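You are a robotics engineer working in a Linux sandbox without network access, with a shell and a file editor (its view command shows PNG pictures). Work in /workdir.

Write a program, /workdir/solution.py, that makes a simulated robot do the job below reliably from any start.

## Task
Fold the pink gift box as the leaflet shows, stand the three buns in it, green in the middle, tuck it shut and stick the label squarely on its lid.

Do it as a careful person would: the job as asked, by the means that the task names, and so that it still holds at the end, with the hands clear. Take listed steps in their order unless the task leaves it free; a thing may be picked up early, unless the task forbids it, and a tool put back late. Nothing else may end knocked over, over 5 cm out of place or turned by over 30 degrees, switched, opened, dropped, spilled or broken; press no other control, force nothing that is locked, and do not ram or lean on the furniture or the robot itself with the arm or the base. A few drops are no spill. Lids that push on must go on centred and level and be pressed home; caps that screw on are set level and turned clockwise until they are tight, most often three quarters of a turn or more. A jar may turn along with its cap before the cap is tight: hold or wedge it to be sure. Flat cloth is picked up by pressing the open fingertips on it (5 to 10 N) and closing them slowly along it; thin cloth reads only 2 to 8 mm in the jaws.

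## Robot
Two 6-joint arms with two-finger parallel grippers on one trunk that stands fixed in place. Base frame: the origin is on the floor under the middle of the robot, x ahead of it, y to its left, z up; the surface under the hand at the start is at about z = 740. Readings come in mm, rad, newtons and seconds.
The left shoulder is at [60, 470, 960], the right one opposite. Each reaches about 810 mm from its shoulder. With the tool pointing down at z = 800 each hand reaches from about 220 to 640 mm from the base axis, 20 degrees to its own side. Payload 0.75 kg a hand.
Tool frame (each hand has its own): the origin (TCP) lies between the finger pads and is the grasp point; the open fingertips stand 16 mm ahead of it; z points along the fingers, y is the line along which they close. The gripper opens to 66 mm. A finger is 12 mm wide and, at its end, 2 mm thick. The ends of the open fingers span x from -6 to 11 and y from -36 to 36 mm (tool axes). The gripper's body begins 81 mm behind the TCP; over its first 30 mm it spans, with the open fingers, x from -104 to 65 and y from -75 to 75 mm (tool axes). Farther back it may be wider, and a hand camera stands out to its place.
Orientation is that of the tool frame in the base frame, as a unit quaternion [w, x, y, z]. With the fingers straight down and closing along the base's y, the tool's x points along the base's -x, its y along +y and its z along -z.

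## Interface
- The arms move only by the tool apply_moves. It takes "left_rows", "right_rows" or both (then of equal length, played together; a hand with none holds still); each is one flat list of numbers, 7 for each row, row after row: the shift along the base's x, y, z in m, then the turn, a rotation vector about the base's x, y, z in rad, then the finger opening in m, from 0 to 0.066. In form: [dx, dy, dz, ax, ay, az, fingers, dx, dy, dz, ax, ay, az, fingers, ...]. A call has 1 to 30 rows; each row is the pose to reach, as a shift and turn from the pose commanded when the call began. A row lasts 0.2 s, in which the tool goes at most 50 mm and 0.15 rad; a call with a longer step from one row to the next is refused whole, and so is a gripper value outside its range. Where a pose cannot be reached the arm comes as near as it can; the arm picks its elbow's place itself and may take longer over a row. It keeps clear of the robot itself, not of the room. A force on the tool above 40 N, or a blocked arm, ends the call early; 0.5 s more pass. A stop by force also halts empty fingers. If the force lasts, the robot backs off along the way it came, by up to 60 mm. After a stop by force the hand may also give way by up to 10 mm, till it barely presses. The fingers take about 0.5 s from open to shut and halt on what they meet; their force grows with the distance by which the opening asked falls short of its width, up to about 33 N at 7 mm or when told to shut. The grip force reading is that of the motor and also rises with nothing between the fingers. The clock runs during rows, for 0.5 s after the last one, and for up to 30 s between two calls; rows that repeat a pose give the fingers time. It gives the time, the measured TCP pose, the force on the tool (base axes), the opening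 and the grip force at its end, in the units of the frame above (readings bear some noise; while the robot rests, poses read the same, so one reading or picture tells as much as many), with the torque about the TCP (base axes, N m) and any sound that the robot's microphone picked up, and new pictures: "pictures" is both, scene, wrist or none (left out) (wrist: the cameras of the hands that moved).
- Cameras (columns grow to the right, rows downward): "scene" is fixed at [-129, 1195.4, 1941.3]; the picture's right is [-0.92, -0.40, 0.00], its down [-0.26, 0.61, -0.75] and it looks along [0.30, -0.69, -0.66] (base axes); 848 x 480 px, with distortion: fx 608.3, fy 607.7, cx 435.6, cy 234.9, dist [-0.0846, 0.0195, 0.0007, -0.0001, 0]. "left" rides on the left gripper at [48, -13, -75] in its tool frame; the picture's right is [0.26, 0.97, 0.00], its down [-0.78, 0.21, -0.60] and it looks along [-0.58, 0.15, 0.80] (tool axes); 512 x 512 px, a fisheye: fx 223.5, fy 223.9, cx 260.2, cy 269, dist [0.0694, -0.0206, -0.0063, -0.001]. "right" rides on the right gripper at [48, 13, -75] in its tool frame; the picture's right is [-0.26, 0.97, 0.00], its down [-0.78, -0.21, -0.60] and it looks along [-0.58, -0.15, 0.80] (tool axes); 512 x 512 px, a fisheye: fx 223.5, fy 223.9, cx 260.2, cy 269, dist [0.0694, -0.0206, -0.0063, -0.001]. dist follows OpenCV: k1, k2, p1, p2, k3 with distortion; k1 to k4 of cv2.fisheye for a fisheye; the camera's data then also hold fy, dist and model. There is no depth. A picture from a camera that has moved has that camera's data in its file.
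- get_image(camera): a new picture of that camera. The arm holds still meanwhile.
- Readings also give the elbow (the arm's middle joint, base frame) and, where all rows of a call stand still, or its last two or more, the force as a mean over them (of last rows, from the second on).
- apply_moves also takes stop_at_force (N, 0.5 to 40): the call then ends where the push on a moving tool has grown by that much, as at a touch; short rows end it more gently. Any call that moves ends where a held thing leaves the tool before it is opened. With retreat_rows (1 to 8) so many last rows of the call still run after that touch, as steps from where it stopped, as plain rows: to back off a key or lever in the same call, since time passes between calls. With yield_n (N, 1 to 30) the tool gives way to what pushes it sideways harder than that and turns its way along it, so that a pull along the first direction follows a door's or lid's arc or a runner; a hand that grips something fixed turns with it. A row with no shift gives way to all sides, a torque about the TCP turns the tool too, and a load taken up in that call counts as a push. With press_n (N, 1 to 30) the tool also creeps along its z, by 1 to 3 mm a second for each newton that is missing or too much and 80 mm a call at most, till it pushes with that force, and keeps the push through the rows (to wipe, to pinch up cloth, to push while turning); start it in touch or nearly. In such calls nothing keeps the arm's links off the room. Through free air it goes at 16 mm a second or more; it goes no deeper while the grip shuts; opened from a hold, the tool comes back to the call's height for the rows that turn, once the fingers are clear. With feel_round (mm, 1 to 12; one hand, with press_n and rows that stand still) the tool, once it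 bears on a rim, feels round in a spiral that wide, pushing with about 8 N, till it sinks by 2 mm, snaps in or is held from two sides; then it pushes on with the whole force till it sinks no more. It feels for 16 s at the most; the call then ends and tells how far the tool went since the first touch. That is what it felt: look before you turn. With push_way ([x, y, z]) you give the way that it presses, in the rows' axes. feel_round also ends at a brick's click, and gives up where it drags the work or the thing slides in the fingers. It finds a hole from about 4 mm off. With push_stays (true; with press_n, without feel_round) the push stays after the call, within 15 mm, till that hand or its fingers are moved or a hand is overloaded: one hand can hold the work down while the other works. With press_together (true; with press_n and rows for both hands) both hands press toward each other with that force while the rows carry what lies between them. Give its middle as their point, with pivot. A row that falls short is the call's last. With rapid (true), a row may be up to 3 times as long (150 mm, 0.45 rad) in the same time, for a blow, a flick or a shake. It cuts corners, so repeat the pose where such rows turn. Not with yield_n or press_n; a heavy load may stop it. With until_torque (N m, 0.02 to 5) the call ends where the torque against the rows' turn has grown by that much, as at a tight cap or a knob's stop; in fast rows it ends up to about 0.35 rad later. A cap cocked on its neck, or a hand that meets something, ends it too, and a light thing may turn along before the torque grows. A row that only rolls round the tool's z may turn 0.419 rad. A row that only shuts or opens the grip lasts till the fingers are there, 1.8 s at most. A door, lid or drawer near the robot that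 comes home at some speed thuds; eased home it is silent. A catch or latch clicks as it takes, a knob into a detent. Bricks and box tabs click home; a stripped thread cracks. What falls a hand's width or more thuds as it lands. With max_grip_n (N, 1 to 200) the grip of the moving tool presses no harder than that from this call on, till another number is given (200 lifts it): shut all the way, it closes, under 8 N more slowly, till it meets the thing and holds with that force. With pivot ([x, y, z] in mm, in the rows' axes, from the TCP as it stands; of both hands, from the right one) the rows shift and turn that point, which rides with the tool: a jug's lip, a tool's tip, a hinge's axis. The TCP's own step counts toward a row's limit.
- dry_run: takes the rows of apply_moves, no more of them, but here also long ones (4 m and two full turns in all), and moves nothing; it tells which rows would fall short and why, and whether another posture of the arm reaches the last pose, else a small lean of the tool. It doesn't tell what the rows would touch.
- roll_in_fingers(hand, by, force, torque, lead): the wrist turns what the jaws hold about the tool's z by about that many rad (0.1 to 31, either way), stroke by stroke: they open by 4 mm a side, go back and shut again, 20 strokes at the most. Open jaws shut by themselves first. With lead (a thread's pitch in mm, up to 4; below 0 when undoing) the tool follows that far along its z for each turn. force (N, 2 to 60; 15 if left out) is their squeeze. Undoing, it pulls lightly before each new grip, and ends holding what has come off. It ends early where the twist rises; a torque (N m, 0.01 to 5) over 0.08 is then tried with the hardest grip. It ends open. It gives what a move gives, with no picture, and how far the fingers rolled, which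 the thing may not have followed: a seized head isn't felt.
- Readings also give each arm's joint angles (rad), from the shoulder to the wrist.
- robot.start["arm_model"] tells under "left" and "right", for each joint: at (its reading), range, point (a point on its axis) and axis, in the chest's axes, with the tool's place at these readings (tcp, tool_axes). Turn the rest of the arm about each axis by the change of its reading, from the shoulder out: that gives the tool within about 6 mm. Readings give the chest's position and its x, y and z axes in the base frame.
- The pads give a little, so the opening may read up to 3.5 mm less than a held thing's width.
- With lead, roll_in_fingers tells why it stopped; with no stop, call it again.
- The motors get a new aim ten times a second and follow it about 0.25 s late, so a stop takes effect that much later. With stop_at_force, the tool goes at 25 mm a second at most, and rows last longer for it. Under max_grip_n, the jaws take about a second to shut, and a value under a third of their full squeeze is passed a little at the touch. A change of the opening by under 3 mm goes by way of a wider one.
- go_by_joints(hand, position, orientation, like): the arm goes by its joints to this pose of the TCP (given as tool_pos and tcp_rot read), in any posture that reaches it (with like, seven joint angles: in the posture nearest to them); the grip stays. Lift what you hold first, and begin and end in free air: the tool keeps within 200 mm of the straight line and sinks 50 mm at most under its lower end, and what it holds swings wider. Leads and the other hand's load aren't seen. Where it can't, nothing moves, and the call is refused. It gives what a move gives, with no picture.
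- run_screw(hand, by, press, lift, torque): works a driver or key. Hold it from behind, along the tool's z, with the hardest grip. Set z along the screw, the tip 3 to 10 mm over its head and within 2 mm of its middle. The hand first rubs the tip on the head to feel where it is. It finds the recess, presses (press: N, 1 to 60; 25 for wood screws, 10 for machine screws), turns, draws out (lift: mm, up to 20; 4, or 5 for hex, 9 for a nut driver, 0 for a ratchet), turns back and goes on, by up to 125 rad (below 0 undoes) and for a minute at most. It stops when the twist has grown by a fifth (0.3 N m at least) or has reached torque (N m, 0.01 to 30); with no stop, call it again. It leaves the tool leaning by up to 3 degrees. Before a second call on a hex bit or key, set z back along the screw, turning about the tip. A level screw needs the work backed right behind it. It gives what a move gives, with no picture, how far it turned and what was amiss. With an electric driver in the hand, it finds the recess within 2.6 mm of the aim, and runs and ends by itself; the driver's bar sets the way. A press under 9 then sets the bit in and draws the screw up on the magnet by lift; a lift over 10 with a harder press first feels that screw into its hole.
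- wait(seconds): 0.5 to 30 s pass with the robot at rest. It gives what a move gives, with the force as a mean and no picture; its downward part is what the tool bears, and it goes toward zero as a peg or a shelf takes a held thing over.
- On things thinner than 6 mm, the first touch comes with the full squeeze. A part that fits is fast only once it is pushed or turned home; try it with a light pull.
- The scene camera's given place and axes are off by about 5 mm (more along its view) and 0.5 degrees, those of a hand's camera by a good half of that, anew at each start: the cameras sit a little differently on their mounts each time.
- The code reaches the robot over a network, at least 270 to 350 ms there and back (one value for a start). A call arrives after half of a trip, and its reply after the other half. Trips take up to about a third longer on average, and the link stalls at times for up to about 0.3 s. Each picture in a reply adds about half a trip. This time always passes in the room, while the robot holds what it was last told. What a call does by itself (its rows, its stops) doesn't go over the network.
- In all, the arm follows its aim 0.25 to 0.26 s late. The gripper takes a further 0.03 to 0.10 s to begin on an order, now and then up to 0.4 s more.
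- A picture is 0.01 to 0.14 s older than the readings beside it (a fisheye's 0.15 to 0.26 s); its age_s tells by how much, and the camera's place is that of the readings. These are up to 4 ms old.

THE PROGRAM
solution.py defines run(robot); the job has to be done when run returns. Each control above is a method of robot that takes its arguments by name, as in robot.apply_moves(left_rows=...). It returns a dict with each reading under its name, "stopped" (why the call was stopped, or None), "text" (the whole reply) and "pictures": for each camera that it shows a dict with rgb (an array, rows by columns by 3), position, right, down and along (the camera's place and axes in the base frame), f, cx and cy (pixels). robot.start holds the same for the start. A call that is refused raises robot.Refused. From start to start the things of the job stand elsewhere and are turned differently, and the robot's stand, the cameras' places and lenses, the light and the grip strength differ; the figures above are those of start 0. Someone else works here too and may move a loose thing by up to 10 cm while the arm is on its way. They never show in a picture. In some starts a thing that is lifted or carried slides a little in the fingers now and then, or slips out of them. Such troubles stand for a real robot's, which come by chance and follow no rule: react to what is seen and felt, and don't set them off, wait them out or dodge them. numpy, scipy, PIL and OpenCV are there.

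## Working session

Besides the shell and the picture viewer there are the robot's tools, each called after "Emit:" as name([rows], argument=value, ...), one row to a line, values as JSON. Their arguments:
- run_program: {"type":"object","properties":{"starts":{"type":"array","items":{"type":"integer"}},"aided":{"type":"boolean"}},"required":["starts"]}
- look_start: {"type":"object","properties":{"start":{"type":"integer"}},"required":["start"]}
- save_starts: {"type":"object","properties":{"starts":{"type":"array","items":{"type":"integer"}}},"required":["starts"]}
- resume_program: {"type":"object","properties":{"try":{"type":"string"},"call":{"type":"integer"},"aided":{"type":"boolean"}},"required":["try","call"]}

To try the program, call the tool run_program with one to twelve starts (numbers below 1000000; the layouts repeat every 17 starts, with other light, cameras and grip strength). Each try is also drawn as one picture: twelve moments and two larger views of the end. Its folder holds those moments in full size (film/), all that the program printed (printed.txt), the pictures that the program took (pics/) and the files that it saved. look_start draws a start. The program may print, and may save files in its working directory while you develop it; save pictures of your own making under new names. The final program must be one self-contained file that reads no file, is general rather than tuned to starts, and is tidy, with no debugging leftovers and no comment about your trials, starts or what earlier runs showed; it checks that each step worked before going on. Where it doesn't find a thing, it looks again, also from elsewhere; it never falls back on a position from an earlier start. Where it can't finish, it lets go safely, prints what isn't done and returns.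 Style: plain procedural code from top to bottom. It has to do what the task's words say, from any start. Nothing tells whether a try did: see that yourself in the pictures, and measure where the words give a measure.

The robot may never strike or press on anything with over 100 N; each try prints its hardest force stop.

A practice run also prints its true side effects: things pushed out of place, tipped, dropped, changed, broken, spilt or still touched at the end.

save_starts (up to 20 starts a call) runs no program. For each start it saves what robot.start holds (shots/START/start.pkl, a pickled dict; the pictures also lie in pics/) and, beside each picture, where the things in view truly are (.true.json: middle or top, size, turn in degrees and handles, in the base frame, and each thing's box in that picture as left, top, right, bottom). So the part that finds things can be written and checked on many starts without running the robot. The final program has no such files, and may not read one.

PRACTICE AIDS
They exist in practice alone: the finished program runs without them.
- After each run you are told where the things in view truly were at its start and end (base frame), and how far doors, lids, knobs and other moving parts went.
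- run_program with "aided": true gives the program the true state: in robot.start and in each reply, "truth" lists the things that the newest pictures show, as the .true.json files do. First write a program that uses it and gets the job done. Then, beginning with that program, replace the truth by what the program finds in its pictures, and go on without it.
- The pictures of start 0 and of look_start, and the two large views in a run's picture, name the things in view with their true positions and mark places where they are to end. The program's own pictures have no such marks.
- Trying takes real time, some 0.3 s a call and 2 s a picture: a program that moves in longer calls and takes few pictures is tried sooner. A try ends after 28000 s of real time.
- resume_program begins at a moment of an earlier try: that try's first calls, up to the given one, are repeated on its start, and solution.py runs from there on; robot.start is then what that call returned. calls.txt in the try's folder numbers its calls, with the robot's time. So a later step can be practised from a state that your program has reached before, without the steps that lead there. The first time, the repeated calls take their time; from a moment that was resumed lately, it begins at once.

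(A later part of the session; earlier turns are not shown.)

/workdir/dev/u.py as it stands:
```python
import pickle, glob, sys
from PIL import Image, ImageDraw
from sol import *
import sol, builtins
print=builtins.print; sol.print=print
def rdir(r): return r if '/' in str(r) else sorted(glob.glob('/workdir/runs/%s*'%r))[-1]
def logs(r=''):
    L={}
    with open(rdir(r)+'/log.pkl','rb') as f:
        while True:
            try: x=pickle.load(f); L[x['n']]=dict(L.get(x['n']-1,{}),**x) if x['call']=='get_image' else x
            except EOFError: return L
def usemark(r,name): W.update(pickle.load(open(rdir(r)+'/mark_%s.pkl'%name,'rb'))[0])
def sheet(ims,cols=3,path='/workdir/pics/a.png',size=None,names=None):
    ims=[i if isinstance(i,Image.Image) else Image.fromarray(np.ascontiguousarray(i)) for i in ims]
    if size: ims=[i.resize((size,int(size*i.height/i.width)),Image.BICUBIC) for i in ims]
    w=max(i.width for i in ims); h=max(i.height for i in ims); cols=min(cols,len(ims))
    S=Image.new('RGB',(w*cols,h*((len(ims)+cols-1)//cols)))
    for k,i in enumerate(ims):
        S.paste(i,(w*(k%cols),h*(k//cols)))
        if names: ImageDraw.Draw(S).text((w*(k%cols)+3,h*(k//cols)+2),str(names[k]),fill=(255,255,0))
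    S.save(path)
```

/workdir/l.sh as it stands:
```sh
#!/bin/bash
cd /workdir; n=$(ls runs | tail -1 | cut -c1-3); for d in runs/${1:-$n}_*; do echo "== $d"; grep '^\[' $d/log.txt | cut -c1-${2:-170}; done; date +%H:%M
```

```bash
cd /workdir && cat src/10_arm.py src/30_box.py
```

```text
import re

import cv2
import numpy as np
from scipy.spatial.distance import cdist
from scipy.spatial.transform import Rotation

HANDS = ("left", "right")
SIDE = {"left": 1, "right": -1}
OTHER = {"left": "right", "right": "left"}
TABLE = 740.0
UP = np.array([0.0, 0.0, 1.0])
DOWN = np.diag([-1.0, 1.0, -1.0])

# The arm: link lengths (mm), joint limits (rad), friction dead bands (rad), give (rad per N mm).
UPPER, KNEE = np.hypot(300, 59.55), np.arctan2(59.55, 300)
FORE, HAND = 300.0, 199.7
TIP = np.array([3.0, 0.0, 16.0])
Q_LOW = np.array([-3.0, -1.78, 0.32, -3.0, -1.8, -3.0])
Q_HIGH = np.array([3.0, 1.2, 3.05, 3.0, 2.16, 3.0])
DEAD_BAND = np.array([4.6, 11.7, 7.1, 1.5, 1.1, 4.5]) / 1000
GIVE = 1 / np.array([43e3, 200e3, 170e3, 78e3, 37e3, 10.4e3])

# What the program knows: the robot, its last reply, both arms, the box.
W = {}


class Trouble(Exception):
    """A step did not work out."""


# ---------------------------------------------------------------- geometry

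def rot_x(a):
    c, s = np.cos(a), np.sin(a)
    return np.array([[1, 0, 0], [0, c, -s], [0, s, c]])


def rot_y(a):
    c, s = np.cos(a), np.sin(a)
    return np.array([[c, 0, s], [0, 1, 0], [-s, 0, c]])


def rot_z(a):
    c, s = np.cos(a), np.sin(a)
    return np.array([[c, -s, 0], [s, c, 0], [0, 0, 1]])


def rx(deg):
    return rot_x(np.radians(deg))


def ry(deg):
    return rot_y(np.radians(deg))


def rz(deg):
    return rot_z(np.radians(deg))


def turn(vector):
    return cv2.Rodrigues(np.asarray(vector, float))[0]


def turn_of(R):
    return Rotation.from_matrix(R).as_rotvec()


def vec(*values):
    return np.array(values, float)


def norm(v):
    return np.linalg.norm(v, axis=-1)


def unit(v):
    return v / (norm(v)[..., None] + 1e-12)


def aim(heading, lean, roll=0):
    """Fingers leaning from straight down toward a heading; at roll 0 the camera trails them."""
    return rz(heading) @ ry(-lean) @ DOWN @ rz(roll)


# ---------------------------------------------------------------- kinematics

def chain(hand, q):
    """TCP, tool axes, joint points and joint axes of the nominal arm."""
    s = -SIDE[hand]
    shoulder = vec(60, -470 * s, 960)
    A = rot_z(s * q[0])
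    B = A @ rot_y(q[1])
    C = B @ rot_y(q[2])
    D = C @ rot_z(s * q[3])
    E = D @ rot_y(q[4])
    R = E @ rot_z(s * q[5])
    elbow = shoulder + B @ vec(59.55, 0, 300)
    wrist = elbow + C[:, 2] * FORE
    points = np.array([shoulder, shoulder, elbow, wrist, wrist, wrist])
    axes = np.array([s * A[:, 2], B[:, 1], C[:, 1], s * C[:, 2], D[:, 1], s * E[:, 2]])
    return wrist + R[:, 2] * HAND, R, points, axes


def jacobian(hand, q, ahead=(0, 0, 0)):
    p, R, points, axes = chain(hand, q)
    return np.vstack([np.cross(axes, p + R @ ahead - points).T, axes.T])


def nominal_joints(hand, p, R):
    """Joints of the nominal arm for a TCP pose, in both postures of the wrist."""
    s = -SIDE[hand]
    w = p - R[:, 2] * HAND - vec(60, -470 * s, 960)
    c = (w @ w - UPPER ** 2 - FORE ** 2) / (2 * UPPER * FORE)
    if abs(c) > 1:
        return []
    bend = np.arccos(c)
    pitch = np.arctan2(np.hypot(w[0], w[1]), w[2]) - np.arctan2(FORE * np.sin(bend), UPPER + FORE * c)
    yaw = np.arctan2(w[1], w[0])
    M = (rot_z(yaw) @ rot_y(pitch + bend)).T @ R
    return [vec(s * yaw, pitch - KNEE, bend + KNEE, s * np.arctan2(f * M[1, 2], f * M[0, 2]),
                f * np.arccos(np.clip(M[2, 2], -1, 1)), s * np.arctan2(f * M[2, 1], -f * M[2, 0]))
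            for f in (1, -1)]


def sag(hand, q):
    """How far each joint rests beyond its command under the arm's weight."""
    _, R, points, axes = chain(hand, q)
    lever = np.cross(-UP, axes)
    return (lever @ R[:, 0] * vec(0, -0.6, 1.2, -1.4, -1.0, -4.2)
            + lever @ R[:, 2] * vec(0, 2.2, 3.1, 10.3, 5.9, 0)
            + lever @ (points[3] - points[2]) * vec(0, 12.7, 7.4, 0, 0, 0) / 300
            + lever @ (points[2] - points[0]) * vec(0, 14.6, 0, 0, 0, 0) / 300) / 1000


def tip_pose(hand, q, cal=None):
    """True fingertip pose at joint readings q.

    cal: joint offsets (0:6, mrad), shift and turn of the arm's foot (6:12), of its camera (12:18).
    """
    cal = W[hand]["cal"] if cal is None else cal
    p, R = chain(hand, q + cal[:6] / 1000)[:2]
    B, foot = turn(cal[9:12] / 1000), vec(60, 470 * SIDE[hand], 830)
    return foot + cal[6:9] + B @ (p + R @ TIP - foot), B @ R


def postures(hand, p, R):
    """All joint readings that put the true fingertips at a pose."""
    cal = W[hand]["cal"]
    B, foot = turn(cal[9:12] / 1000), vec(60, 470 * SIDE[hand], 830)
    both = nominal_joints(hand, foot + B.T @ (p - R @ TIP - foot - cal[6:9]), B.T @ R)
    return [q for q in (q - cal[:6] / 1000 for q in both) if (q > Q_LOW).all() and (q < Q_HIGH).all()]


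def joints_for(hand, p, R, near):
    """The posture for a pose that is nearest to `near`, or None if the pose is out of reach."""
    return min(postures(hand, p, R), key=lambda q: np.abs(q - near).sum(), default=None)


def read_tcp(reply, hand):
    w, x, y, z = reply[hand + "_tcp_rot"]
    return vec(*reply[hand + "_tool_pos"]), Rotation.from_quat([x, y, z, w]).as_matrix()


def read_joints(reply, hand):
    """The joint readings, sharpened by the finer reading of the tool's pose."""
    q = np.delete(vec(*reply[hand + "_joint angles"]), 2)
    p, R = chain(hand, q)[:2]
    p_read, R_read = read_tcp(reply, hand)
    weight = vec(6, 6, 6, 800, 800, 800)
    J = jacobian(hand, q) * weight[:, None]
    miss = np.r_[p_read - p, turn_of(R_read @ R.T)] * weight
    return q + np.linalg.solve(J.T @ J + np.eye(6) * 1400 ** 2, J.T @ miss)


# ---------------------------------------------------------------- motion

def begin(robot):
    W.clear()
    W.update(robot=robot, folds={}, things={})
    for hand in HANDS:
        q = read_joints(robot.start, hand)
        W[hand] = dict(cal=np.zeros(18), goal=q, gap=66.0, push=np.zeros(3), trim=np.zeros(6),
                       way=np.zeros(6), command=(chain(hand, q - sag(hand, q))[0], DOWN), drift=0)
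    take_reply(robot.start)


def take_reply(reply):
    W["reply"] = reply
    for hand in HANDS:
        W[hand]["q"] = read_joints(reply, hand)


def tip(hand):
    """Where the fingertips are."""
    return tip_pose(hand, W[hand]["q"])


def goal(hand):
    """Where the fingertips were last sent."""
    return tip_pose(hand, W[hand]["goal"])


def command_for(hand, q, way, push):
    """The TCP command under which the joints come to q and the fingertips push as told."""
    load = GIVE * (jacobian(hand, q, TIP)[:3].T @ push)
    ordered = q + DEAD_BAND * way - sag(hand, q) + load + W[hand]["trim"]
    return chain(hand, np.clip(ordered, Q_LOW - 0.03, Q_HIGH + 0.015))[:2]


def step_toward(start, end):
    """The pose on the way from start to end that one row can reach."""
    shift, swing = end[0] - start[0], turn_of(end[1] @ start[1].T)
    part = 1 / max(norm(shift) / 49, norm(swing) / 0.145, 1)
    return start[0] + part * shift, turn(part * swing) @ start[1]


def play(tracks, hold=0, **options):
    """Send rows of (joints, gap, push) per hand. A hand without a track rests in its dead band."""
    count, first = max(len(track) for track in tracks.values()) + hold, 0
    while first < count:
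        rows, end = {}, min(first + 30, count)
        for hand in HANDS:
            arm = W[hand]
            if hand not in tracks:
                if not arm["way"].any() or options.get("pictures") == "wrist":
                    continue
                arm["way"] = np.zeros(6)
            track = tracks.get(hand) or [(arm["goal"], arm["gap"], arm["push"])]
            p0, R0 = arm["command"]
            rows[hand + "_rows"] = []
            for k in range(first, end):
                q, arm["gap"], arm["push"] = track[min(k, len(track) - 1)]
                arm["way"] = np.clip(arm["way"] + (q - arm["goal"]) / 0.0006, -1, 1)
                arm["goal"] = q
                p, R = arm["command"] = step_toward(arm["command"], command_for(hand, q, arm["way"], arm["push"]))
                row = np.r_[(p - p0) / 1000, turn_of(R @ R0.T), np.clip(arm["gap"], 0, 66) / 1000]
                rows[hand + "_rows"] += row.tolist()
        reply = W["robot"].apply_moves(**rows, **{k: v for k, v in options.items() if end == count or k != "pictures"})
        take_reply(reply)
        why = reply["stopped"] or " ".join(reply[key] for key in reply if "out of reach" in key)
        # Card that springs off a finger also ends a call; the rest of the rows is then sent again.
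        loose = re.search(r"row (\d+).*held thing left", why)
        for hand in HANDS:
            if why and hand + "_rows" in rows:
                arm = W[hand]
                arm.update(drift=0, trim=np.zeros(6))
                arm["command"] = command_for(hand, arm["q"], np.zeros(6), np.zeros(3))
                if not loose:
                    arm.update(goal=arm["q"], way=np.zeros(6), push=np.zeros(3))
        if why and not loose:
            raise Trouble("the arm stopped: " + why)
        first = first + int(loose.group(1)) if loose else end
        count += bool(loose) and first >= count
    return reply


def pose(p=None, R=None, gap=None, push=(0, 0, 0)):
    """A waypoint for the fingertips; what is left out stays as it is."""
    return dict(p=p, R=R, gap=gap, push=vec(*push))


def plan(paths, speed, begins=None):
    """Rows along straight lines through each hand's waypoints; hands reach their n-th together."""
    tracks = {hand: [] for hand in paths}
    begins = begins or {hand: W[hand]["goal"] for hand in paths}
    state = {hand: (*tip_pose(hand, q), W[hand]["gap"], W[hand]["push"], q) for hand, q in begins.items()}
    for k in range(max(len(path) for path in paths.values())):
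        ends, steps = {}, 1
        for hand, path in paths.items():
            point, (p0, R0, gap0, push0, _) = path[min(k, len(path) - 1)], state[hand]
            p, R, gap = (old if point[key] is None else point[key]
                         for key, old in (("p", p0), ("R", R0), ("gap", gap0)))
            ends[hand] = (p, R, gap, point["push"])
            steps = max(steps, norm(p - p0) / (0.2 * speed), norm(turn_of(R @ R0.T)) / 0.1,
                        abs(gap - gap0) / (0.4 * speed), norm(point["push"] - push0) / 4)
        steps = int(np.ceil(steps - 1e-6))
        for hand, (p, R, gap, push) in ends.items():
            p0, R0, gap0, push0, q = state[hand]
            swing = turn_of(R @ R0.T)
            for t in np.arange(1, steps + 1) / steps:
                after = joints_for(hand, p0 + (p - p0) * t, turn(swing * t) @ R0, q)
                if after is None or np.abs(after - q).max() > 0.7:
                    raise Trouble("the %s hand cannot reach %s" % (hand, np.round(p0 + (p - p0) * t)))
                q = after
                tracks[hand].append((q, gap0 + (gap - gap0) * t, push0 + (push - push0) * t))
            state[hand] = (p, R, gap, push, q)
    return tracks


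def move(hand, *path, speed=100, **options):
    return play(plan({hand: path}, speed), **options)


def move_both(paths, speed=100, **options):
    return play(plan(paths, speed), **options)


def posture_for(hand, path):
    """The posture at a path's first waypoint from which the hand best follows the rest."""
    best, lowest = None, np.inf
    for q in postures(hand, path[0]["p"], path[0]["R"]):
        try:
            rows = np.array([row[0] for row in plan({hand: path}, 200, {hand: q})[hand]])
        except Trouble:
            continue
        room = np.minimum(rows - Q_LOW, Q_HIGH - rows)[:, 3:].min()
        cost = np.abs(q - W[hand]["goal"]).sum() + 2 * abs(q[3]) + 30 * max(0.3 - room, 0)
        if cost < lowest:
            best, lowest = q, cost
    if best is None:
        raise Trouble("the %s hand cannot work at %s" % (hand, np.round(path[0]["p"])))
    return best


def free_way(hand, end, bulge, steps):
    """Joints on the way to a posture: the wrist's turn evenly, the fingertips keep to a bulged line."""
    start, rows = W[hand]["goal"], []
    a, b = tip_pose(hand, start)[0], tip_pose(hand, end)[0]
    for t in np.arange(1, steps + 1) / steps:
        part = t * t * (3 - 2 * t) if bulge.any() else t
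        q, line = start + (end - start) * part, a + (b - a) * part + bulge * (1 - (2 * t - 1) ** 4)
        for _ in range(4):
            J = jacobian(hand, q, TIP)[:3, :3]
            q[:3] += np.linalg.solve(J.T @ J + np.eye(3) * 30 ** 2, J.T @ (line - tip_pose(hand, q)[0]))
            q = np.clip(q, Q_LOW, Q_HIGH)
        rows.append(q)
    return rows


def best_bulge(hand, end):
    """The smallest detour that keeps the hand clear of things."""
    things, s = obstacles(hand), SIDE[hand]
    best = (-np.inf, None)
    for bulge in ((0, 0, 0), (0, 0, 40), (-40, 0, 30), (0, 50 * s, 30), (0, 0, 90), (-80, 0, 50), (0, 100 * s, 50),
                  (-70, 80 * s, 50), (0, 0, 150), (-60, 60 * s, 140), (0, 0, 210)):
        room = [clearance(hand, q, things) for q in [W[hand]["goal"]] + free_way(hand, end, vec(*bulge), 16)]
        best = max(best, (min(room[1:-1]), bulge))
        if best[0] >= min(room[0] - 2, room[-1] - 2, 20):
            break
    if best[0] < 5: print("tight travel", hand, best, room[0], room[-1])  # DEV
    return vec(*best[1])


def travel(paths, **options):
    """Go through free air to each path's first waypoint, in the posture that suits the rest of the path."""
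    ends = {hand: posture_for(hand, path) for hand, path in paths.items()}
    bulges = {hand: best_bulge(hand, end) for hand, end in ends.items()}
    steps = 2
    for hand, end in ends.items():
        rows = [W[hand]["goal"]] + free_way(hand, end, bulges[hand], 16)
        for q0, q in zip(rows, rows[1:]):
            (p0, R0), (p, R) = tip_pose(hand, q0), tip_pose(hand, q)
            steps = max(steps, 16 * max(norm(p - p0) / 36, norm(turn_of(R @ R0.T)) / 0.115, np.abs(q - q0).max() / 0.2))
    tracks = {}
    for hand, end in ends.items():
        gap = W[hand]["gap"] if paths[hand][0]["gap"] is None else paths[hand][0]["gap"]
        tracks[hand] = [(q, gap, np.zeros(3)) for q in free_way(hand, end, bulges[hand], int(np.ceil(steps)))]
        W[hand]["trim"] = np.zeros(6)
    reply = play(tracks, **options)
    for hand in ends:
        learn_command(hand)
    return reply


def learn_command(hand):
    """In free air, what the hand misses its goal by tells where the robot's own command stands."""
    arm = W[hand]
    arm["drift"] += 1
    gain = max(1 / arm["drift"], 0.15)
    (p, R), (p_goal, R_goal) = chain(hand, arm["q"])[:2], chain(hand, arm["goal"])[:2]
    arm["command"] = (arm["command"][0] + gain * (p - p_goal),
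                      turn(gain * turn_of(R @ R_goal.T)) @ arm["command"][1])


def settle(*hands, within=0.7, tries=3):
    """Trim the command until the hands, which must be free to move, stand at their goals."""
    for _ in range(tries):
        off = [hand for hand in hands if norm(tip(hand)[0] - goal(hand)[0]) > within]
        if not off:
            return
        for hand in off:
            arm = W[hand]
            miss = arm["goal"] - arm["q"]
            back = miss * arm["way"] <= 0
            arm["trim"] = arm["trim"] + miss * (np.abs(arm["way"]) > 0.5)
            arm["way"] = np.where(back, np.clip(miss / 0.001, -1, 1), arm["way"])
        play({hand: [] for hand in off}, hold=1)


# ---------------------------------------------------------------- the box as hinged panels

def cos(deg):
    return np.cos(np.radians(deg))


def sin(deg):
    return np.sin(np.radians(deg))


def oblong(x0, x1, y0, y1):
    return [(x0, y0), (x1, y0), (x1, y1), (x0, y1)]


def list_panels():
    """Name: parent, a point of the hinge, the way out from it and the outline, all in the flat blank."""
    flap = [(208.5, 87.8), (239, 87.8), (246, 86.5), (253, 82), (258, 75), (260, 66)]
    panels = {
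        "floor": (None, (0, 0), (1, 0), oblong(-51.5, 51.5, -103.5, 103.5)),
        "front wall": ("floor", (-51.5, 0), (-1, 0), oblong(-110, -51.5, -101, 101)),
        "back wall": ("floor", (51.5, 0), (1, 0), oblong(51.5, 110, -101, 101)),
        "lid": ("back wall", (110, 0), (1, 0), oblong(110, 208.5, -93.2, 93.2)),
        "tuck flap": ("lid", (208.5, 0), (1, 0), [(x, -y) for x, y in flap] + flap[::-1])}
    ear = [(55, 100), (107.5, 100), (106, 123), (92, 147.7), (58.5, 147.7), (55, 144)]
    wing = [(112, 92), (202.5, 92), (185, 141.3), (154.5, 141.3), (131, 125.5), (119.5, 112), (114, 104)]
    for side, s in SIDE.items():
        for name, parent, hinge, outline in (
                ("front ear", "front wall", 100, [(-x, y) for x, y in ear[::-1]]),
                ("back ear", "back wall", 100, ear),
                ("lid wing", "lid", 92, wing),
                ("outer wall", "floor", 103.5, oblong(-53.3, 53.3, 103.5, 161.5)),
                ("wall top", side + " outer wall", 161.5, oblong(-49, 49, 161.5, 168)),
                ("inner wall", side + " wall top", 168, [(-49, 168), (49, 168), (46, 224.2), (-46, 224.2)])):
            panels[side + " " + name] = (parent, (0, s * hinge), (0, s), [(x, s * y) for x, y in outline[::s]])
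    return {name: (parent, vec(*hinge, CARD / 2), vec(*out, 0), np.array(outline, float))
            for name, (parent, hinge, out, outline) in panels.items()}


PANELS = list_panels()


def panel_frame(name, folds):
    """Shift and turn that take a panel's points from the flat blank into the box's axes."""
    parent, hinge, out, _ = PANELS[name]
    if parent is None:
        return np.zeros(3), np.eye(3)
    shift, R = panel_frame(parent, folds)
    fold = turn(np.cross(out, UP) * np.radians(folds.get(name, 0)))
    return shift + R @ (hinge - fold @ hinge), R @ fold


# ---------------------------------------------------------------- poses in the box's axes
# Both hands use the same figures: y and all azimuths count toward the hand's own side.

def grip_axes(wrist, lean, camera):
    """Tool axes with the wrist leaning toward one azimuth and the camera facing out at another."""
    return rz(wrist) @ ry(lean) @ rz(camera - 180 - wrist) @ DOWN


def at(hand, point, R=None, gap=None, push=(0, 0, 0), finger=0):
    """A waypoint in the box's axes. With finger = +1 or -1 the point is that fingertip's inner edge."""
    origin, B = box_frame(W["place"])
    mirror = np.diag([1.0, SIDE[hand], 1.0])
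    B = B @ mirror
    point = vec(*point) - (finger * gap / 2 * R[:, 1] if finger else 0)
    return pose(origin + B @ point, None if R is None else B @ R @ mirror, gap, B @ vec(*push))


def in_box(hand, p):
    origin, B = box_frame(W["place"])
    return (p - origin) @ B * vec(1, SIDE[hand], 1)


# ---------------------------------------------------------------- keeping clear

def panel_samples(outline, step):
    low, high = outline.min(0) + 0.5, outline.max(0) - 0.5
    grid = [np.linspace(a, b, int((b - a) / step) + 2) for a, b in zip(low, high)]
    return np.array([(x, y, CARD / 2) for x in grid[0] for y in grid[1]
                     if cv2.pointPolygonTest(outline.astype(np.float32), (x, y), True) > -3])


def hand_balls(hand, q):
    """The gripper as balls (x, y, z, radius): fingers, rail, cameras, body and what it carries."""
    half = W[hand]["gap"] / 2
    balls = [(0, s * (half + r / 2), -back, r) for s in (1, -1) for back, r in ((6, 7), (22, 12), (45, 19), (78, 26))]
    balls += [(x, y, -105, 17) for x in (-16, 16) for y in (-64, -40, 40, 64)]
    balls += [(45, y, -100, 20) for y in (-12, 12)] + [(x, 0, -132, 33) for x in (-50, -85)]
    balls += [(0, 0, -back, 42) for back in (130, 175, 220)]
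    balls += [(0, 0, -8, 28)] * int(W["reply"][hand + "_finger_gap"] > W[hand]["gap"] + 8)
    balls, (p, R) = np.array(balls, float), tip_pose(hand, q)
    return np.c_[p + balls[:, :3] @ R.T, balls[:, 3]]


def obstacles(hand):
    """The other hand, the box and the loose things as balls."""
    balls = [hand_balls(OTHER[hand], W[OTHER[hand]]["goal"])] + list(W["things"].values())
    if "place" in W:
        origin, B = box_frame(W["place"])
        for name, (_, _, _, outline) in PANELS.items():
            shift, P = panel_frame(name, W["folds"])
            points = origin + (shift + panel_samples(outline, 14) @ P.T) @ B.T
            balls.append(np.c_[points, np.full(len(points), 3)])
    return np.vstack(balls)


def clearance(hand, q, things):
    """The room between a hand and those things, the robot's own plate and the leaflet's stand."""
    balls = hand_balls(hand, q)
    x, y, z, r = balls.T
    plate = np.maximum(x - 185, z - 835)
    stand = np.maximum(0.9 * (650 - x) + 0.4 * (z - TABLE), np.abs(y - 60) - 230)
    return ((np.minimum(np.minimum(plate, stand), (cdist(balls[:, :3], things[:, :3]) - things[:, 3]).min(1))) - r).min()
```

Emit:
resume_program(try="039_start2", call=181, aided=true)

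```text
start 2: the program ran to its end; ended at 767 s after 100 calls; force stops 0; side effects: gift box flap is still touched; picture: runs/046_start2/film.png
truly, at the start (base frame, mm): pink gift box middle [359.0, -28.0, 741.0], turned -58.0 degrees; purple cased bun middle [282.0, 341.0, 759.0], turned -115.0 degrees; green cased bun middle [399.0, 339.0, 759.0], turned -72.0 degrees; purple cased bun middle [620.0, 261.0, 759.0], turned -20.0 degrees; order label middle [520.0, -346.0, 815.0], turned -87.0 degrees; pink gift box left back ear middle [361.0, 118.0, 741.0], turned to 0.0 degrees (shut 90.0, open 0.0); pink gift box left lid wing middle [434.0, 153.0, 741.0], turned to 0.0 degrees (shut 90.0, open 0.0); pink gift box left inner wall middle [254.0, 138.0, 741.0], turned to -0.0 degrees (shut 90.0, open 0.0); pink gift box left wall top middle [271.0, 112.0, 741.0], turned to -0.0 degrees (shut 90.0, open 0.0); pink gift box left outer wall middle [288.0, 84.0, 741.0], turned to -0.0 degrees (shut 90.0, open 0.0); pink gift box front wall middle [291.0, -70.0, 741.0], turned to 0.0 degrees (shut 90.0, open 0.0); pink gift box left front ear middle [227.0, 34.0, 741.0], turned to -0.0 degrees (shut 90.0, open 0.0); pink gift box right front ear middle [357.0, -174.0, 741.0], turned to -0.0 degrees (shut 90.0, open 0.0); pink gift box back wall middle [427.0, 15.0, 741.0], turned to -0.0 degrees (shut 90.0, open 0.0); pink gift box right outer wall middle [429.0, -140.0, 741.0], turned to -0.0 degrees (shut 90.0, open 0.0); pink gift box lid middle [494.0, 57.0, 741.0], turned to -0.0 degrees (shut 90.0, open 0.0)
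truly, at the end (base frame, mm): pink gift box middle [287.0, -106.0, 741.0], turned -66.0 degrees; purple cased bun middle [307.0, -155.0, 762.0], turned 6.0 degrees; green cased bun middle [289.0, -100.0, 762.0], turned -59.0 degrees; purple cased bun middle [260.0, -50.0, 762.0], turned 1.0 degrees; order label middle [520.0, -346.0, 815.0], turned -87.0 degrees; pink gift box tuck flap middle [318.0, -93.0, 915.0], turned to 51.9 degrees (shut 90.0, open 0.0); pink gift box lid middle [335.0, -85.0, 849.0], turned to -2.2 degrees (shut 90.0, open 0.0); pink gift box left lid wing middle [277.0, -7.0, 850.0], turned to 83.5 degrees (shut 90.0, open 0.0); pink gift box back wall middle [334.0, -85.0, 771.0], turned to 90.8 degrees (shut 90.0, open 0.0); pink gift box right wall top middle [328.0, -198.0, 800.0], turned to 88.9 degrees (shut 90.0, open 0.0); pink gift box left wall top middle [247.0, -15.0, 800.0], turned to 90.4 degrees (shut 90.0, open 0.0); pink gift box front wall middle [237.0, -128.0, 770.0], turned to 83.6 degrees (shut 90.0, open 0.0); pink gift box right inner wall middle [327.0, -194.0, 771.0], turned to 90.4 degrees (shut 90.0, open 0.0); pink gift box left outer wall middle [245.0, -12.0, 771.0], turned to 89.5 degrees (shut 90.0, open 0.0); pink gift box right front ear middle [299.0, -211.0, 771.0], turned to 89.4 degrees (shut 90.0, open 0.0); leaflet middle [752.0, -69.0, 873.0], turned -91.0 degrees
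truly, parts that move: pink gift box left back ear turns from 90 (shut) to 0 (open) degrees: 0 at the start, 0 to 89.5 on the way, 89.4 at the end; pink gift box left lid wing turns from 90 (shut) to 0 (open) degrees: 0 at the start, -1 to 143.1 on the way, 83.5 at the end; pink gift box left inner wall turns from 90 (shut) to 0 (open) degrees: -0 at the start, -0 to 91.5 on the way, 88.9 at the end; pink gift box left wall top turns from 90 (shut) to 0 (open) degrees: -0 at the start, -0 to 90.4 on the way, 90.4 at the end; pink gift box left outer wall turns from 90 (shut) to 0 (open) degrees: -0 at the start, -0 to 89.7 on the way, 89.5 at the end; pink gift box front wall turns from 90 (shut) to 0 (open) degrees: 0 at the start, 0 to 83.6 on the way, 83.6 at the end; pink gift box left front ear turns from 90 (shut) to 0 (open) degrees: -0 at the start, -0 to 89.4 on the way, 89.4 at the end; pink gift box right front ear turns from 90 (shut) to 0 (open) degrees: -0 at the start, -0 to 89.4 on the way, 89.4 at the end
```

```bash
cd /workdir && ./l.sh | grep -v "apply_moves" | tail -80; cat src/50_buns.py src/60_lid.py
```

```text
== runs/046_start2
[186]  l miss 1.6 0.4 -0.8 F 0.4 0.6 -3.5 g 29.4 | 323 0 741 h15 t0 BW=89 FW=84 LBE=89 LFE=89 LIW=91 LOW=90 LWT=88 RWT=89
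[194] gripped l miss 1.8 -1.2 -1.0 F -2.4 0.4 1.4 g 54.7 | 323 0 741 h15 t0 ROW=90
[200] down l miss -1.0 -1.0 0.9 F 0.3 7.3 1.2 g 54.7 | 323 -1 741 h16 t0 RBE=89 RIW=90
[203]  l miss -0.1 -0.8 -2.6 F -0.4 0.7 -2.5 g 61.9 | 323 -6 741 h17 t0 RFE=89
[203] buns [('p', -1, -38, 22, 0), ('g', 173, 308, 19, 0), ('p', 362, 169, 19, 0)]
[208] gripped l miss 1.4 -0.2 -0.6 F -5.0 4.1 1.8 g 52.9 | 323 -6 741 h17 t0 
[215] down l miss 0.1 -0.1 1.8 F 0.2 5.2 3.5 g 52.9 | 323 -6 741 h17 t0 
[218]  l miss -0.2 -0.6 -1.3 F 0.7 0.4 -3.2 g 60.0 | 322 -4 741 h16 t0 
[218] buns [('p', -1, -39, 22, 0), ('g', 170, 308, 19, 0), ('p', -7, 42, 22, 0)]
[225]  l miss 1.2 2.1 1.5 F -0.6 0.5 -1.8 g 39.8 | 322 -4 741 h16 t0 
[225] buns [('p', 0, -57, 22, 0), ('g', 170, 308, 19, 0), ('p', -6, 58, 22, 0)]
[229] gripped l miss 2.0 -1.6 -0.6 F -1.6 1.7 1.0 g 54.3 | 322 -4 741 h16 t0 
[236] down l miss 0.5 -1.0 4.8 F -1.4 6.9 4.3 g 54.1 | 322 -4 741 h16 t0 
[239]  l miss 2.1 -0.5 -0.8 F -0.5 -0.2 -2.2 g 61.0 | 322 -4 741 h16 t0 
[239] buns [('p', 1, -63, 22, 0), ('g', 1, -1, 22, 0), ('p', -7, 59, 22, 0)]
[239] MARK buns0 call 239 t 628.5 real 84
[245]  l miss -1.4 -1.2 -2.2 F -0.2 0.4 -2.5 g 0.0 | 322 -4 741 h16 t0 
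[245] buns [('p', 1, -63, 22, 0), ('g', 1, -2, 22, 0), ('p', -5, 51, 22, 0)]
[251]  l miss 2.3 1.1 -3.3 F 0.5 -7.5 -1.6 g 0.0 | 322 -4 741 h16 t0 
[251] buns [('p', 0, -51, 22, 0), ('g', 2, 4, 23, 0), ('p', -5, 57, 22, 0)]
[251] MARK buns call 251 t 648.8 real 97
[254] flap pinched r miss 0.2 -0.4 1.5 F -3.4 2.1 0.0 g 1.8 | 322 -4 741 h16 t0 L=2
[255] flap bent r miss 0.4 -1.4 -1.3 F -4.2 1.9 10.4 g 2.1 | 337 2 741 h17 t0 L=6 TF=95
[257]  r miss 1.3 -2.6 0.5 F 3.3 -2.7 -2.6 g 29.9 | 335 1 741 h17 t0 L=1 TF=49
[257] MARK flap call 257 t 675.1 real 117
[259] wings pinched l miss 0.1 -1.5 -0.3 F -2.0 4.9 3.2 g 1.8 | 335 0 742 h17 t0 
[259]  r miss 1.6 -1.7 0.2 F -4.5 2.8 1.1 g 1.8 | 335 0 742 h17 t0 
[261] wings bent l miss 0.3 -0.2 -0.9 F 0.6 3.7 0.4 g 2.1 | 334 0 742 h17 t0 LLW=88 RLW=87
[261]  r miss 0.7 0.9 -0.8 F -1.3 2.3 1.2 g 2.1 | 334 0 742 h17 t0 
[263]  l miss 0.8 -3.0 1.4 F 0.7 -2.8 -2.7 g 29.9 | 335 1 741 h16 t0 LLW=48 RLW=48
[263] MARK bent call 263 t 697.1 real 139
[265] wings squeezed l miss -2.1 -3.4 1.5 F -1.3 3.3 1.8 g 26.0 | 332 -4 741 h15 t0 LLW=142 RLW=151
[265]  r miss -3.9 -5.2 2.1 F -3.2 3.1 0.0 g 25.8 | 332 -4 741 h15 t0 
[268]  l miss 0.2 -2.0 -0.1 F 0.8 -2.5 -2.9 g 43.0 | 354 -83 741 h25 t0 LLW=84 RLW=95
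[268] MARK wings call 268 t 717.5 real 157
[270] tight travel right (np.float64(-10.172612847707546), (0, 0, 40)) -9.232394621170968 17.52716558212446
[272] lid down r miss 6.3 0.8 12.3 F 6.6 -1.4 8.4 g 58.4 | 340 -85 741 h25 t0 BW=91 LIW=89 LWT=90 L=29 RLW=90 TF=97
[274] tuck r miss 7.2 3.9 7.2 F 1.3 -0.2 2.1 g 49.5 | 324 -91 741 h24 t0 L=14 TF=61
[274]  l miss -13.8 -2.7 2.2 F 0.3 -1.3 -0.9 g 0.0 | 324 -91 741 h24 t0 
[275] tuck r miss 8.3 5.2 2.0 F 3.3 1.1 7.1 g 46.2 | 320 -92 741 h24 t0 L=25 TF=71
[275]  l miss -14.5 -1.9 1.1 F 0.8 -4.0 -0.7 g 0.0 | 320 -92 741 h24 t0 
[276] shut r miss 8.0 0.4 7.0 F 1.5 0.3 19.4 g 45.1 | 289 -104 743 h25 t2 L=-9 TF=107
[279]  r miss -0.2 1.5 -3.5 F 0.2 -0.2 -2.4 g 44.6 | 287 -106 741 h24 t0 L=-2 TF=55
[281]  r miss 1.3 1.0 1.3 F -0.6 0.9 -1.6 g 44.9 | 287 -106 741 h24 t0 TF=52
[281] MARK shut call 281 t 766.7 real 206
[281] real 206
05:13


# ---------------------------------------------------------------- buns

def at_bun(p, heading, up=0, gap=66, force=0):
    """A waypoint with the pads on the rim of the case of a bun that stands at p."""
    return pose(p + vec(4 * cos(heading), 4 * sin(heading), 13.5 + up), aim(heading, 27), gap, -force * UP)


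def bun_heading(p):
    """The heading from which the hand best reaches a bun's place on the table."""
    things, best = obstacles("left"), (-np.inf, None)
    for heading in range(-150, 121, 10):
        points = [at_bun(p, heading, up) for up in (0, 50, 100)]
        for q in postures("left", points[0]["p"], points[0]["R"]):
            rows = [joints_for("left", point["p"], point["R"], q) for point in points]
            if all(row is not None and row[4] * q[4] > 0 for row in rows):
                room = min(min((row - Q_LOW).min(), (Q_HIGH - row).min(), abs(row[4])) for row in rows)
                best = max(best, (min(clearance("left", q, things), 15) + 50 * min(room, 0.3) - abs(heading) / 60, heading))
    if best[1] is None:
        raise Trouble("a bun's place is out of reach")
    return best[1]


def pick_bun(p):
    heading = bun_heading(p)
    path = [at_bun(p, heading, up) for up in (100, 35, 0)]
    travel({"left": path})
    move("left", path[1])
    settle("left", within=1.2)
    move("left", path[2], speed=60)
    move("left", at_bun(p, heading, 0, 40), hold=4, max_grip_n=7)
    where("left", "gripped")  # DEV
    reply = move("left", at_bun(p, heading, 100, 40))
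    return reply["left_finger_gap"] > 47


def stand_bun(p, heading):
    path = [at_bun(p, heading, up, 40) for up in (95, 45, 4, -1)]
    travel({"left": path})
    move("left", path[1])
    settle("left", within=1.0)
    reply = move("left", *path[2:], speed=40)
    where("left", "down")  # DEV
    gap = reply["left_finger_gap"] + 2.5
    move("left", at_bun(p, heading, -1, gap), hold=2, max_grip_n=200)
    move("left", at_bun(p, heading, 9, gap), at_bun(p, heading, 25, gap + 4), at_bun(p, heading, 95, gap + 4), speed=50)


def spread_buns():
    p, heading = at("left", (1, 0, CARD))["p"], W["place"][2]
    move("left", at_bun(p, heading, 60, 0), at_bun(p, heading, 0, 0))
    settle("left")
    move("left", at_bun(p, heading, 0, 52), speed=20, hold=1)
    move("left", at_bun(p, heading, 0, 40), at_bun(p, heading, 95, 40))


def close_up_bun(y):
    """Nudge an outer bun toward the middle, out of the way of the lid's wing."""
    s = np.sign(y)
    R = ry(-27) @ grip_axes(90, -12 * s, 180)
    move("left", *[at("left", (4, s * y, z), R, 0) for y, z in ((abs(y) + 10, 95), (abs(y) + 23, 31))])
    settle("left")
    move("left", *[at("left", (4, s * y, z), R, 0) for y, z in ((56 + 19, 31), (56 + 22, 34), (68, 95))], speed=30)


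# ---------------------------------------------------------------- the lid

def both_hands(waypoint, *steps):
    return {hand: [waypoint(hand, *step) for step in steps] for hand in HANDS}


def wing_pinch(hand, angle, gap=0, back=0):
    R = rz(angle) @ grip_axes(90, 60, 90)
    point = vec(52.5, 92, 116) + rz(angle) @ vec(0, 21, 0) - back * R[:, 2]
    return with_folds(hand, {"left lid wing": angle}, at(hand, point, R, gap))


def wing_squeeze(hand, angle, out=0):
    """One finger behind the upright lid, the other on the wing's outside."""
    point = vec(52.5, 92 + out, 116) + rz(angle) @ vec(np.interp(angle, (30, 90), (3.5, 1.5)), 37, 0)
    R = grip_axes(90, 65, 90)
    gap = np.interp(angle, (80, 105), (61, 54)) - point[0]
    force = np.interp(angle, (45, 90, 140), (0, 1.6, 2.2)) * (out == 0)
    return with_folds(hand, {"left lid wing": angle}, at(hand, point, R, gap, (0, -force, 0), -np.sign(R[0, 1])))


def bend_wings():
    travel(both_hands(wing_pinch, (0, 50, 60), (0,), (45,), (88,)))
    move_both(both_hands(wing_pinch, (0, 50), (0,)), hold=3)
    where("left", "wings pinched"); where("right")  # DEV
    move_both(both_hands(wing_pinch, *zip(np.linspace(0, 88, 12))), hold=10)
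    where("left", "wings bent"); where("right")  # DEV
    move_both(both_hands(wing_pinch, *zip(np.linspace(88, 48, 6)), (48, 30), (48, 30), (48, 30, 55)))
    W["folds"].update({hand + " lid wing": 45 for hand in HANDS})


def crease_wings(peak=142):
    start = min(W["folds"][hand + " lid wing"] for hand in HANDS)
    paths = both_hands(wing_squeeze, (start, 35), (start, 8), *zip(np.linspace(start, peak, 12)))
    travel(paths)
    move_both(paths, speed=40)
    where("left", "wings squeezed"); where("right")  # DEV
    rest(6)
    move_both(both_hands(wing_squeeze, *[(a, 1) for a in np.linspace(peak, 70, 6)], (70, 50)), speed=60)
    W["folds"].update({hand + " lid wing": 85 for hand in HANDS})


def flap_pinch(angle, gap=0, back=0):
    R = ry(-angle) @ grip_axes(90, 57, 90)
    point = vec(52.5 + angle / 15, 0, 158.5) + ry(-angle) @ vec(0, 0, 27) - back * R[:, 2]
    return with_folds("right", {"tuck flap": angle}, at("right", point, R, gap, -UP * (gap == 0) * angle / 20))


def bend_flap(peak=100):
    travel({"right": [flap_pinch(0, 50, 60)] + [flap_pinch(a) for a in np.linspace(0, peak, 5)]})
    move("right", flap_pinch(0, 50), flap_pinch(0), hold=3)
    where("right", "flap pinched")  # DEV
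    move("right", *[flap_pinch(a) for a in np.linspace(0, peak, 12)], hold=5)
    where("right", "flap bent")  # DEV
    move("right", *[flap_pinch(a) for a in np.linspace(peak, 54, 6)], flap_pinch(54, 1), flap_pinch(54, 30), flap_pinch(54, 30),
         flap_pinch(54, 30, 60))
    W["folds"]["tuck flap"] = 54


def lid_axes(lid, lean):
    return ry(-lean) @ grip_axes(90, max(32 - lid / 2, 4), 90)


def lid_cage(lid, flap, reach=39, off=0):
    """The right hand astride the lid's front corner: one fingertip on the tuck flap, one on the lid."""
    folds = {"back wall": 90, "lid": lid, "tuck flap": flap}
    R = lid_axes(lid, np.clip(lid + flap / 2 - 86, -6, 26))
    front = -np.sign(R[0, 1])
    (shift, P), L = panel_frame("tuck flap", folds), panel_frame("lid", folds)[1]
    point = shift + P @ vec(208.5 + reach, 0, -1.5)
    gap = ((point - vec(51.5, 0, 60)) @ L[:, 2] + 3) / max(front * R[:, 1] @ L[:, 2], 0.1)
    push = P[:, 2] * max(flap - 52, 0) / 18 + L[:, 2] * lid / 35
    return with_folds("right", folds, at("right", point - off * P[:, 2], R, np.clip(gap + max(40 - lid, 0), 0, 66), push, front))


def on_lid(lid, lean, gap, press=0, off=0):
    folds = {"back wall": 90, "lid": lid, "tuck flap": 100}
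    (shift, P), R = panel_frame("lid", folds), lid_axes(lid, lean)
    return with_folds("right", folds, at("right", shift + P @ vec(176, 0, -1.5 - off), R, gap, P[:, 2] * press, np.sign(R[0, 1])))


def back_stop(force=0, off=0):
    return at("left", (57 + off, 8, 48 + off), grip_axes(44, 58, 330), 0, (-force, 0, 0))


def shut_lid():
    lid, flap = W["folds"]["lid"], W["folds"]["tuck flap"]
    down = [lid_cage(lid, flap, 25, off) for off in (20, 6)]
    down += [lid_cage(*step) for step in np.linspace((lid, flap, 25), (53, flap + 16, 36), 8)]
    travel({"left": [back_stop(0, 30), back_stop()]})
    move("left", back_stop())
    travel({"right": down + [lid_cage(69, 103)]})
    move("right", *down[1:], speed=50)
    where("right", "lid down")  # DEV
    for steps in (np.linspace((53, flap + 16, 36), (54, 107, 39), 7), np.linspace((54, 107, 39), (69, 105, 30), 4)):
        move_both({"right": [lid_cage(*step) for step in steps],
                   "left": [back_stop(max(step[1] - 75, 0) / 16) for step in steps]}, speed=40)
        where("right", "tuck"); where("left")  # DEV
    gap = W["right"]["gap"]
    move_both({"right": [on_lid(a, lean, gap, 3) for a, lean in ((72, 16), (76, 5), (82, -3), (90, -5))]
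               + [on_lid(91, -5, gap, 5)], "left": [back_stop()]}, speed=40)
    where("right", "shut")  # DEV
    rest(8)
    move_both({"right": [on_lid(90, -5, gap, 0, off) for off in (0, 10, 70)],
               "left": [back_stop(0, off) for off in (0, 5, 40)]}, speed=50)
    W["folds"].update({"lid": 90, "tuck flap": 85})
```

```bash
cd /workdir && cat src/80_dev.py dev/im.py; ls runs/046_start2/pics runs/046_start2/film; cat runs/046_start2/calls.txt | sed -n 262,272p | cut -c1-200
```

```text
# ---------------------------------------------------------------- DEV
import pickle, os, time, sys, traceback
np.set_printoptions(precision=1, suppress=True, linewidth=200)
LOG = []
_print = print
def print(*a, **k):
    with open('log.txt', 'a') as f: _print('[%d]' % DEV['n'], *a, **k, file=f)
def say(*a): _print(*a); print(*a)
DEV = dict(n=0, truth={}, t0=time.time())
class Spy:
    def __init__(s, robot): 
        s.r = robot; s.start = robot.start; s.Refused = robot.Refused
        for t in s.start.get('truth', []): DEV['truth'][t['name'].replace('pink gift box ', '')] = dict(t, n=-1)
    def __getattr__(s, name):
        def call(**k):
            r = getattr(s.r, name)(**k)
            DEV['n'] += 1
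            for t in r.get('truth', []): DEV['truth'][t['name'].replace('pink gift box ', '')] = dict(t, n=DEV['n'])
            derive()
            if 'left_tool_pos' in r: take_reply(r)
            extra = {a: b for a, b in r.items() if not a.startswith(('left_', 'right_', 'chest', 'left joints', 'right joints', 'stops so')) and a not in ('text', 'time_s', 'truth', 'pictures') and b}
            if extra: print(name, extra)
            with open('log.pkl', 'ab') as f: pickle.dump(dict(r, n=DEV['n'], call=name, arms={h: dict(W[h]) for h in HANDS}, place=W.get('place'), W={k: v for k, v in W.items() if k not in ('robot', 'reply', 'views')}), f)
            return r
        return call
def mark(name):
    pickle.dump(({k: v for k, v in W.items() if k != 'robot'}, DEV['n']), open('mark_%s.pkl' % name, 'wb'))
    print('MARK', name, 'call', DEV['n'], 't', W['reply']['time_s'], 'real', int(time.time() - DEV['t0']))
def restore(robot, path):
    d, DEV['n'] = pickle.load(open(path, 'rb')); W.update(d); W['robot'] = robot; take_reply(robot.start)
def short(n): return ''.join(w[0] for w in n.split()).upper()
def truth(tag=''):
    T = {k: v for k, v in DEV['truth'].items() if v['n'] == DEV['n']}
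    b = T.get('pink gift box')
    print(tag, b and (b['centre'], b['yaw'] + 90, b['tilt']), ' '.join('%s=%.0f' % (short(k), v['now']) for k, v in sorted(T.items()) if 'now' in v and abs(v['now']) > 0.7))
def run(robot):
    W.setdefault('things', {})
    try: dev(Spy(robot))
    except Exception: say(" < ".join("%s:%d" % (f.name, f.lineno) for f in traceback.extract_tb(sys.exc_info()[2])[::-1]), repr(sys.exc_info()[1])[:300])
    print('real', int(time.time() - DEV['t0']))
def resume(robot, run, n):
    import glob
    with open(glob.glob('/workdir/runs/%s*' % run)[0] + '/log.pkl', 'rb') as f:
        while True:
            x = pickle.load(f)
            if x['n'] == n: break
    W.update(x.get('W') or pickle.load(open('/workdir/runs/006_start9/mark_cal.pkl', 'rb'))[0]); W.update(x['arms'], place=x['place'], robot=robot); DEV['n'] = n
    if DEV.get('fake'): robot.r.r = robot.start = dict(robot.start, **{k: v for k, v in x.items() if k not in ('pictures', 'arms', 'place', 'W', 'box', 'n', 'call')})
    take_reply(robot.start)
def true_place():
    b = DEV['truth']['pink gift box']; hs = [b['yaw'] + 90]
    for k, v in DEV['truth'].items():
        if v['n'] == b['n'] and (k.endswith('outer wall') or k in ('front wall', 'back wall')):
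            h = np.degrees(np.arctan2(v['axis'][1], v['axis'][0])); hs.append(hs[0] + (h - hs[0] + 45) % 90 - 45)
    return vec(b['centre'][0], b['centre'][1], np.mean(hs))
def tlocate():
    if DEV.get('fake'): return
    if 'toff' not in W: W['toff'] = W['place'] - true_place()
    W['place'] = true_place() + W['toff']
    W.setdefault('folds', {}).update({k: v['now'] for k, v in DEV['truth'].items() if 'now' in v and v['n'] == DEV['n']})
def where(hand, tag=''):
    o, B = box_frame(W['place']); m = vec(1, SIDE[hand], 1); r = lambda v: ' '.join('%.1f' % x for x in v)
    T = {k: v for k, v in DEV['truth'].items() if v['n'] == DEV['n']}; b = T.get('pink gift box'); old = DEV.setdefault('shown', {})
    ch = {k: v['now'] for k, v in T.items() if 'now' in v and abs(v['now'] - old.get(k, 0)) > 1.2}; old.update(ch)
    print(tag, hand[0], 'miss', r(m * (B.T @ (tip(hand)[0] - goal(hand)[0]))), 'F', r(m * (B.T @ vec(*W['reply'][hand + '_ft_force']))), 'g', W['reply'][hand + '_finger_gap'], '|',
          b and '%d %d %d h%d t%d' % (*b['centre'], b['yaw'] + 90, b['tilt']), ' '.join('%s=%.0f' % (short(k), v) for k, v in sorted(ch.items())))
def moving(*names): DEV['moving']=names
def peek(hand,tag=''):
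    look(hand); tlocate(); where(hand,tag)
def locate(hand, tag=''):
    if hand: look(hand)
    tlocate(); where(hand or 'right', tag)
def with_folds(hand, folds, point): return dict(point, folds={k.replace('left', hand): v for k, v in folds.items()})
def derive():
    T = DEV['truth']; n = DEV['n']; b = T.get('pink gift box')
    if not b or b['n'] != n: return
    B = rz(b['yaw'] + 90)
    for wall, sg in (('front', -1), ('back', 1)):
        if T.get(wall + ' wall', {}).get('n') == n: continue
        for h in HANDS:
            e = T.get('%s %s ear' % (h, wall), {})
            if e.get('n') == n:
                a = vec(*e['axis']) @ B * sg * SIDE[h]
                T[wall + ' wall'] = dict(now=np.degrees(np.arctan2(a[2], sg * a[0])), n=n, axis=B[:, 1])
def expect(name, lo, hi=200):
    v = DEV['truth'].get(name, {}).get('now', lo)
    if not DEV.get('fake') and not lo <= v <= hi: raise Trouble('%s %s' % (name, v))
def tbuns():
    o, B = box_frame(W['place']); out = [t for t in W['reply'].get('truth', []) if 'bun' in t['name']]
    print('buns', [(t['name'][0], *((vec(*t['centre']) + vec(*W['toff'][:2], 0) - o) @ B).round().astype(int).tolist(), t['tilt']) for t in out])
from u import *
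L=logs(sys.argv[1]); ns=[int(a) for a in sys.argv[2:]]
I=[(n,L[n]['pictures'][c]['rgb']) for n in L if (n in ns or not ns and L[n]['call']=='get_image') for c in L[n]['pictures']]
sheet([i for _,i in I],3,names=[n for n,_ in I])
runs/046_start2/film:
00_499s.png
01_526s.png
02_526s.png
03_560s.png
04_590s.png
05_622s.png
06_622s.png
07_661s.png
08_697s.png
09_736s.png
10_736s.png
11_767s.png

runs/046_start2/pics:
237_right.json
237_right.png
242_left.json
242_left.png
260_left.json
260_left.png
276_left.json
276_left.png
284_left.json
284_left.png
299_left.json
299_left.png
305_left.json
305_left.png
311_left.json
311_left.png
318_right.json
318_right.png
325_left.json
325_left.png
330_left.json
330_left.png
342_right.json
342_right.png
344_right.json
344_right.png
262 697.1 s apply_moves
263 697.5 s get_image
264 702.1 s apply_moves
265 707.1 s apply_moves
266 713.9 s wait
267 717.5 s apply_moves
268 717.8 s get_image
269 723.6 s apply_moves
270 725.0 s apply_moves
271 731.0 s apply_moves
272 735.5 s apply_moves
```

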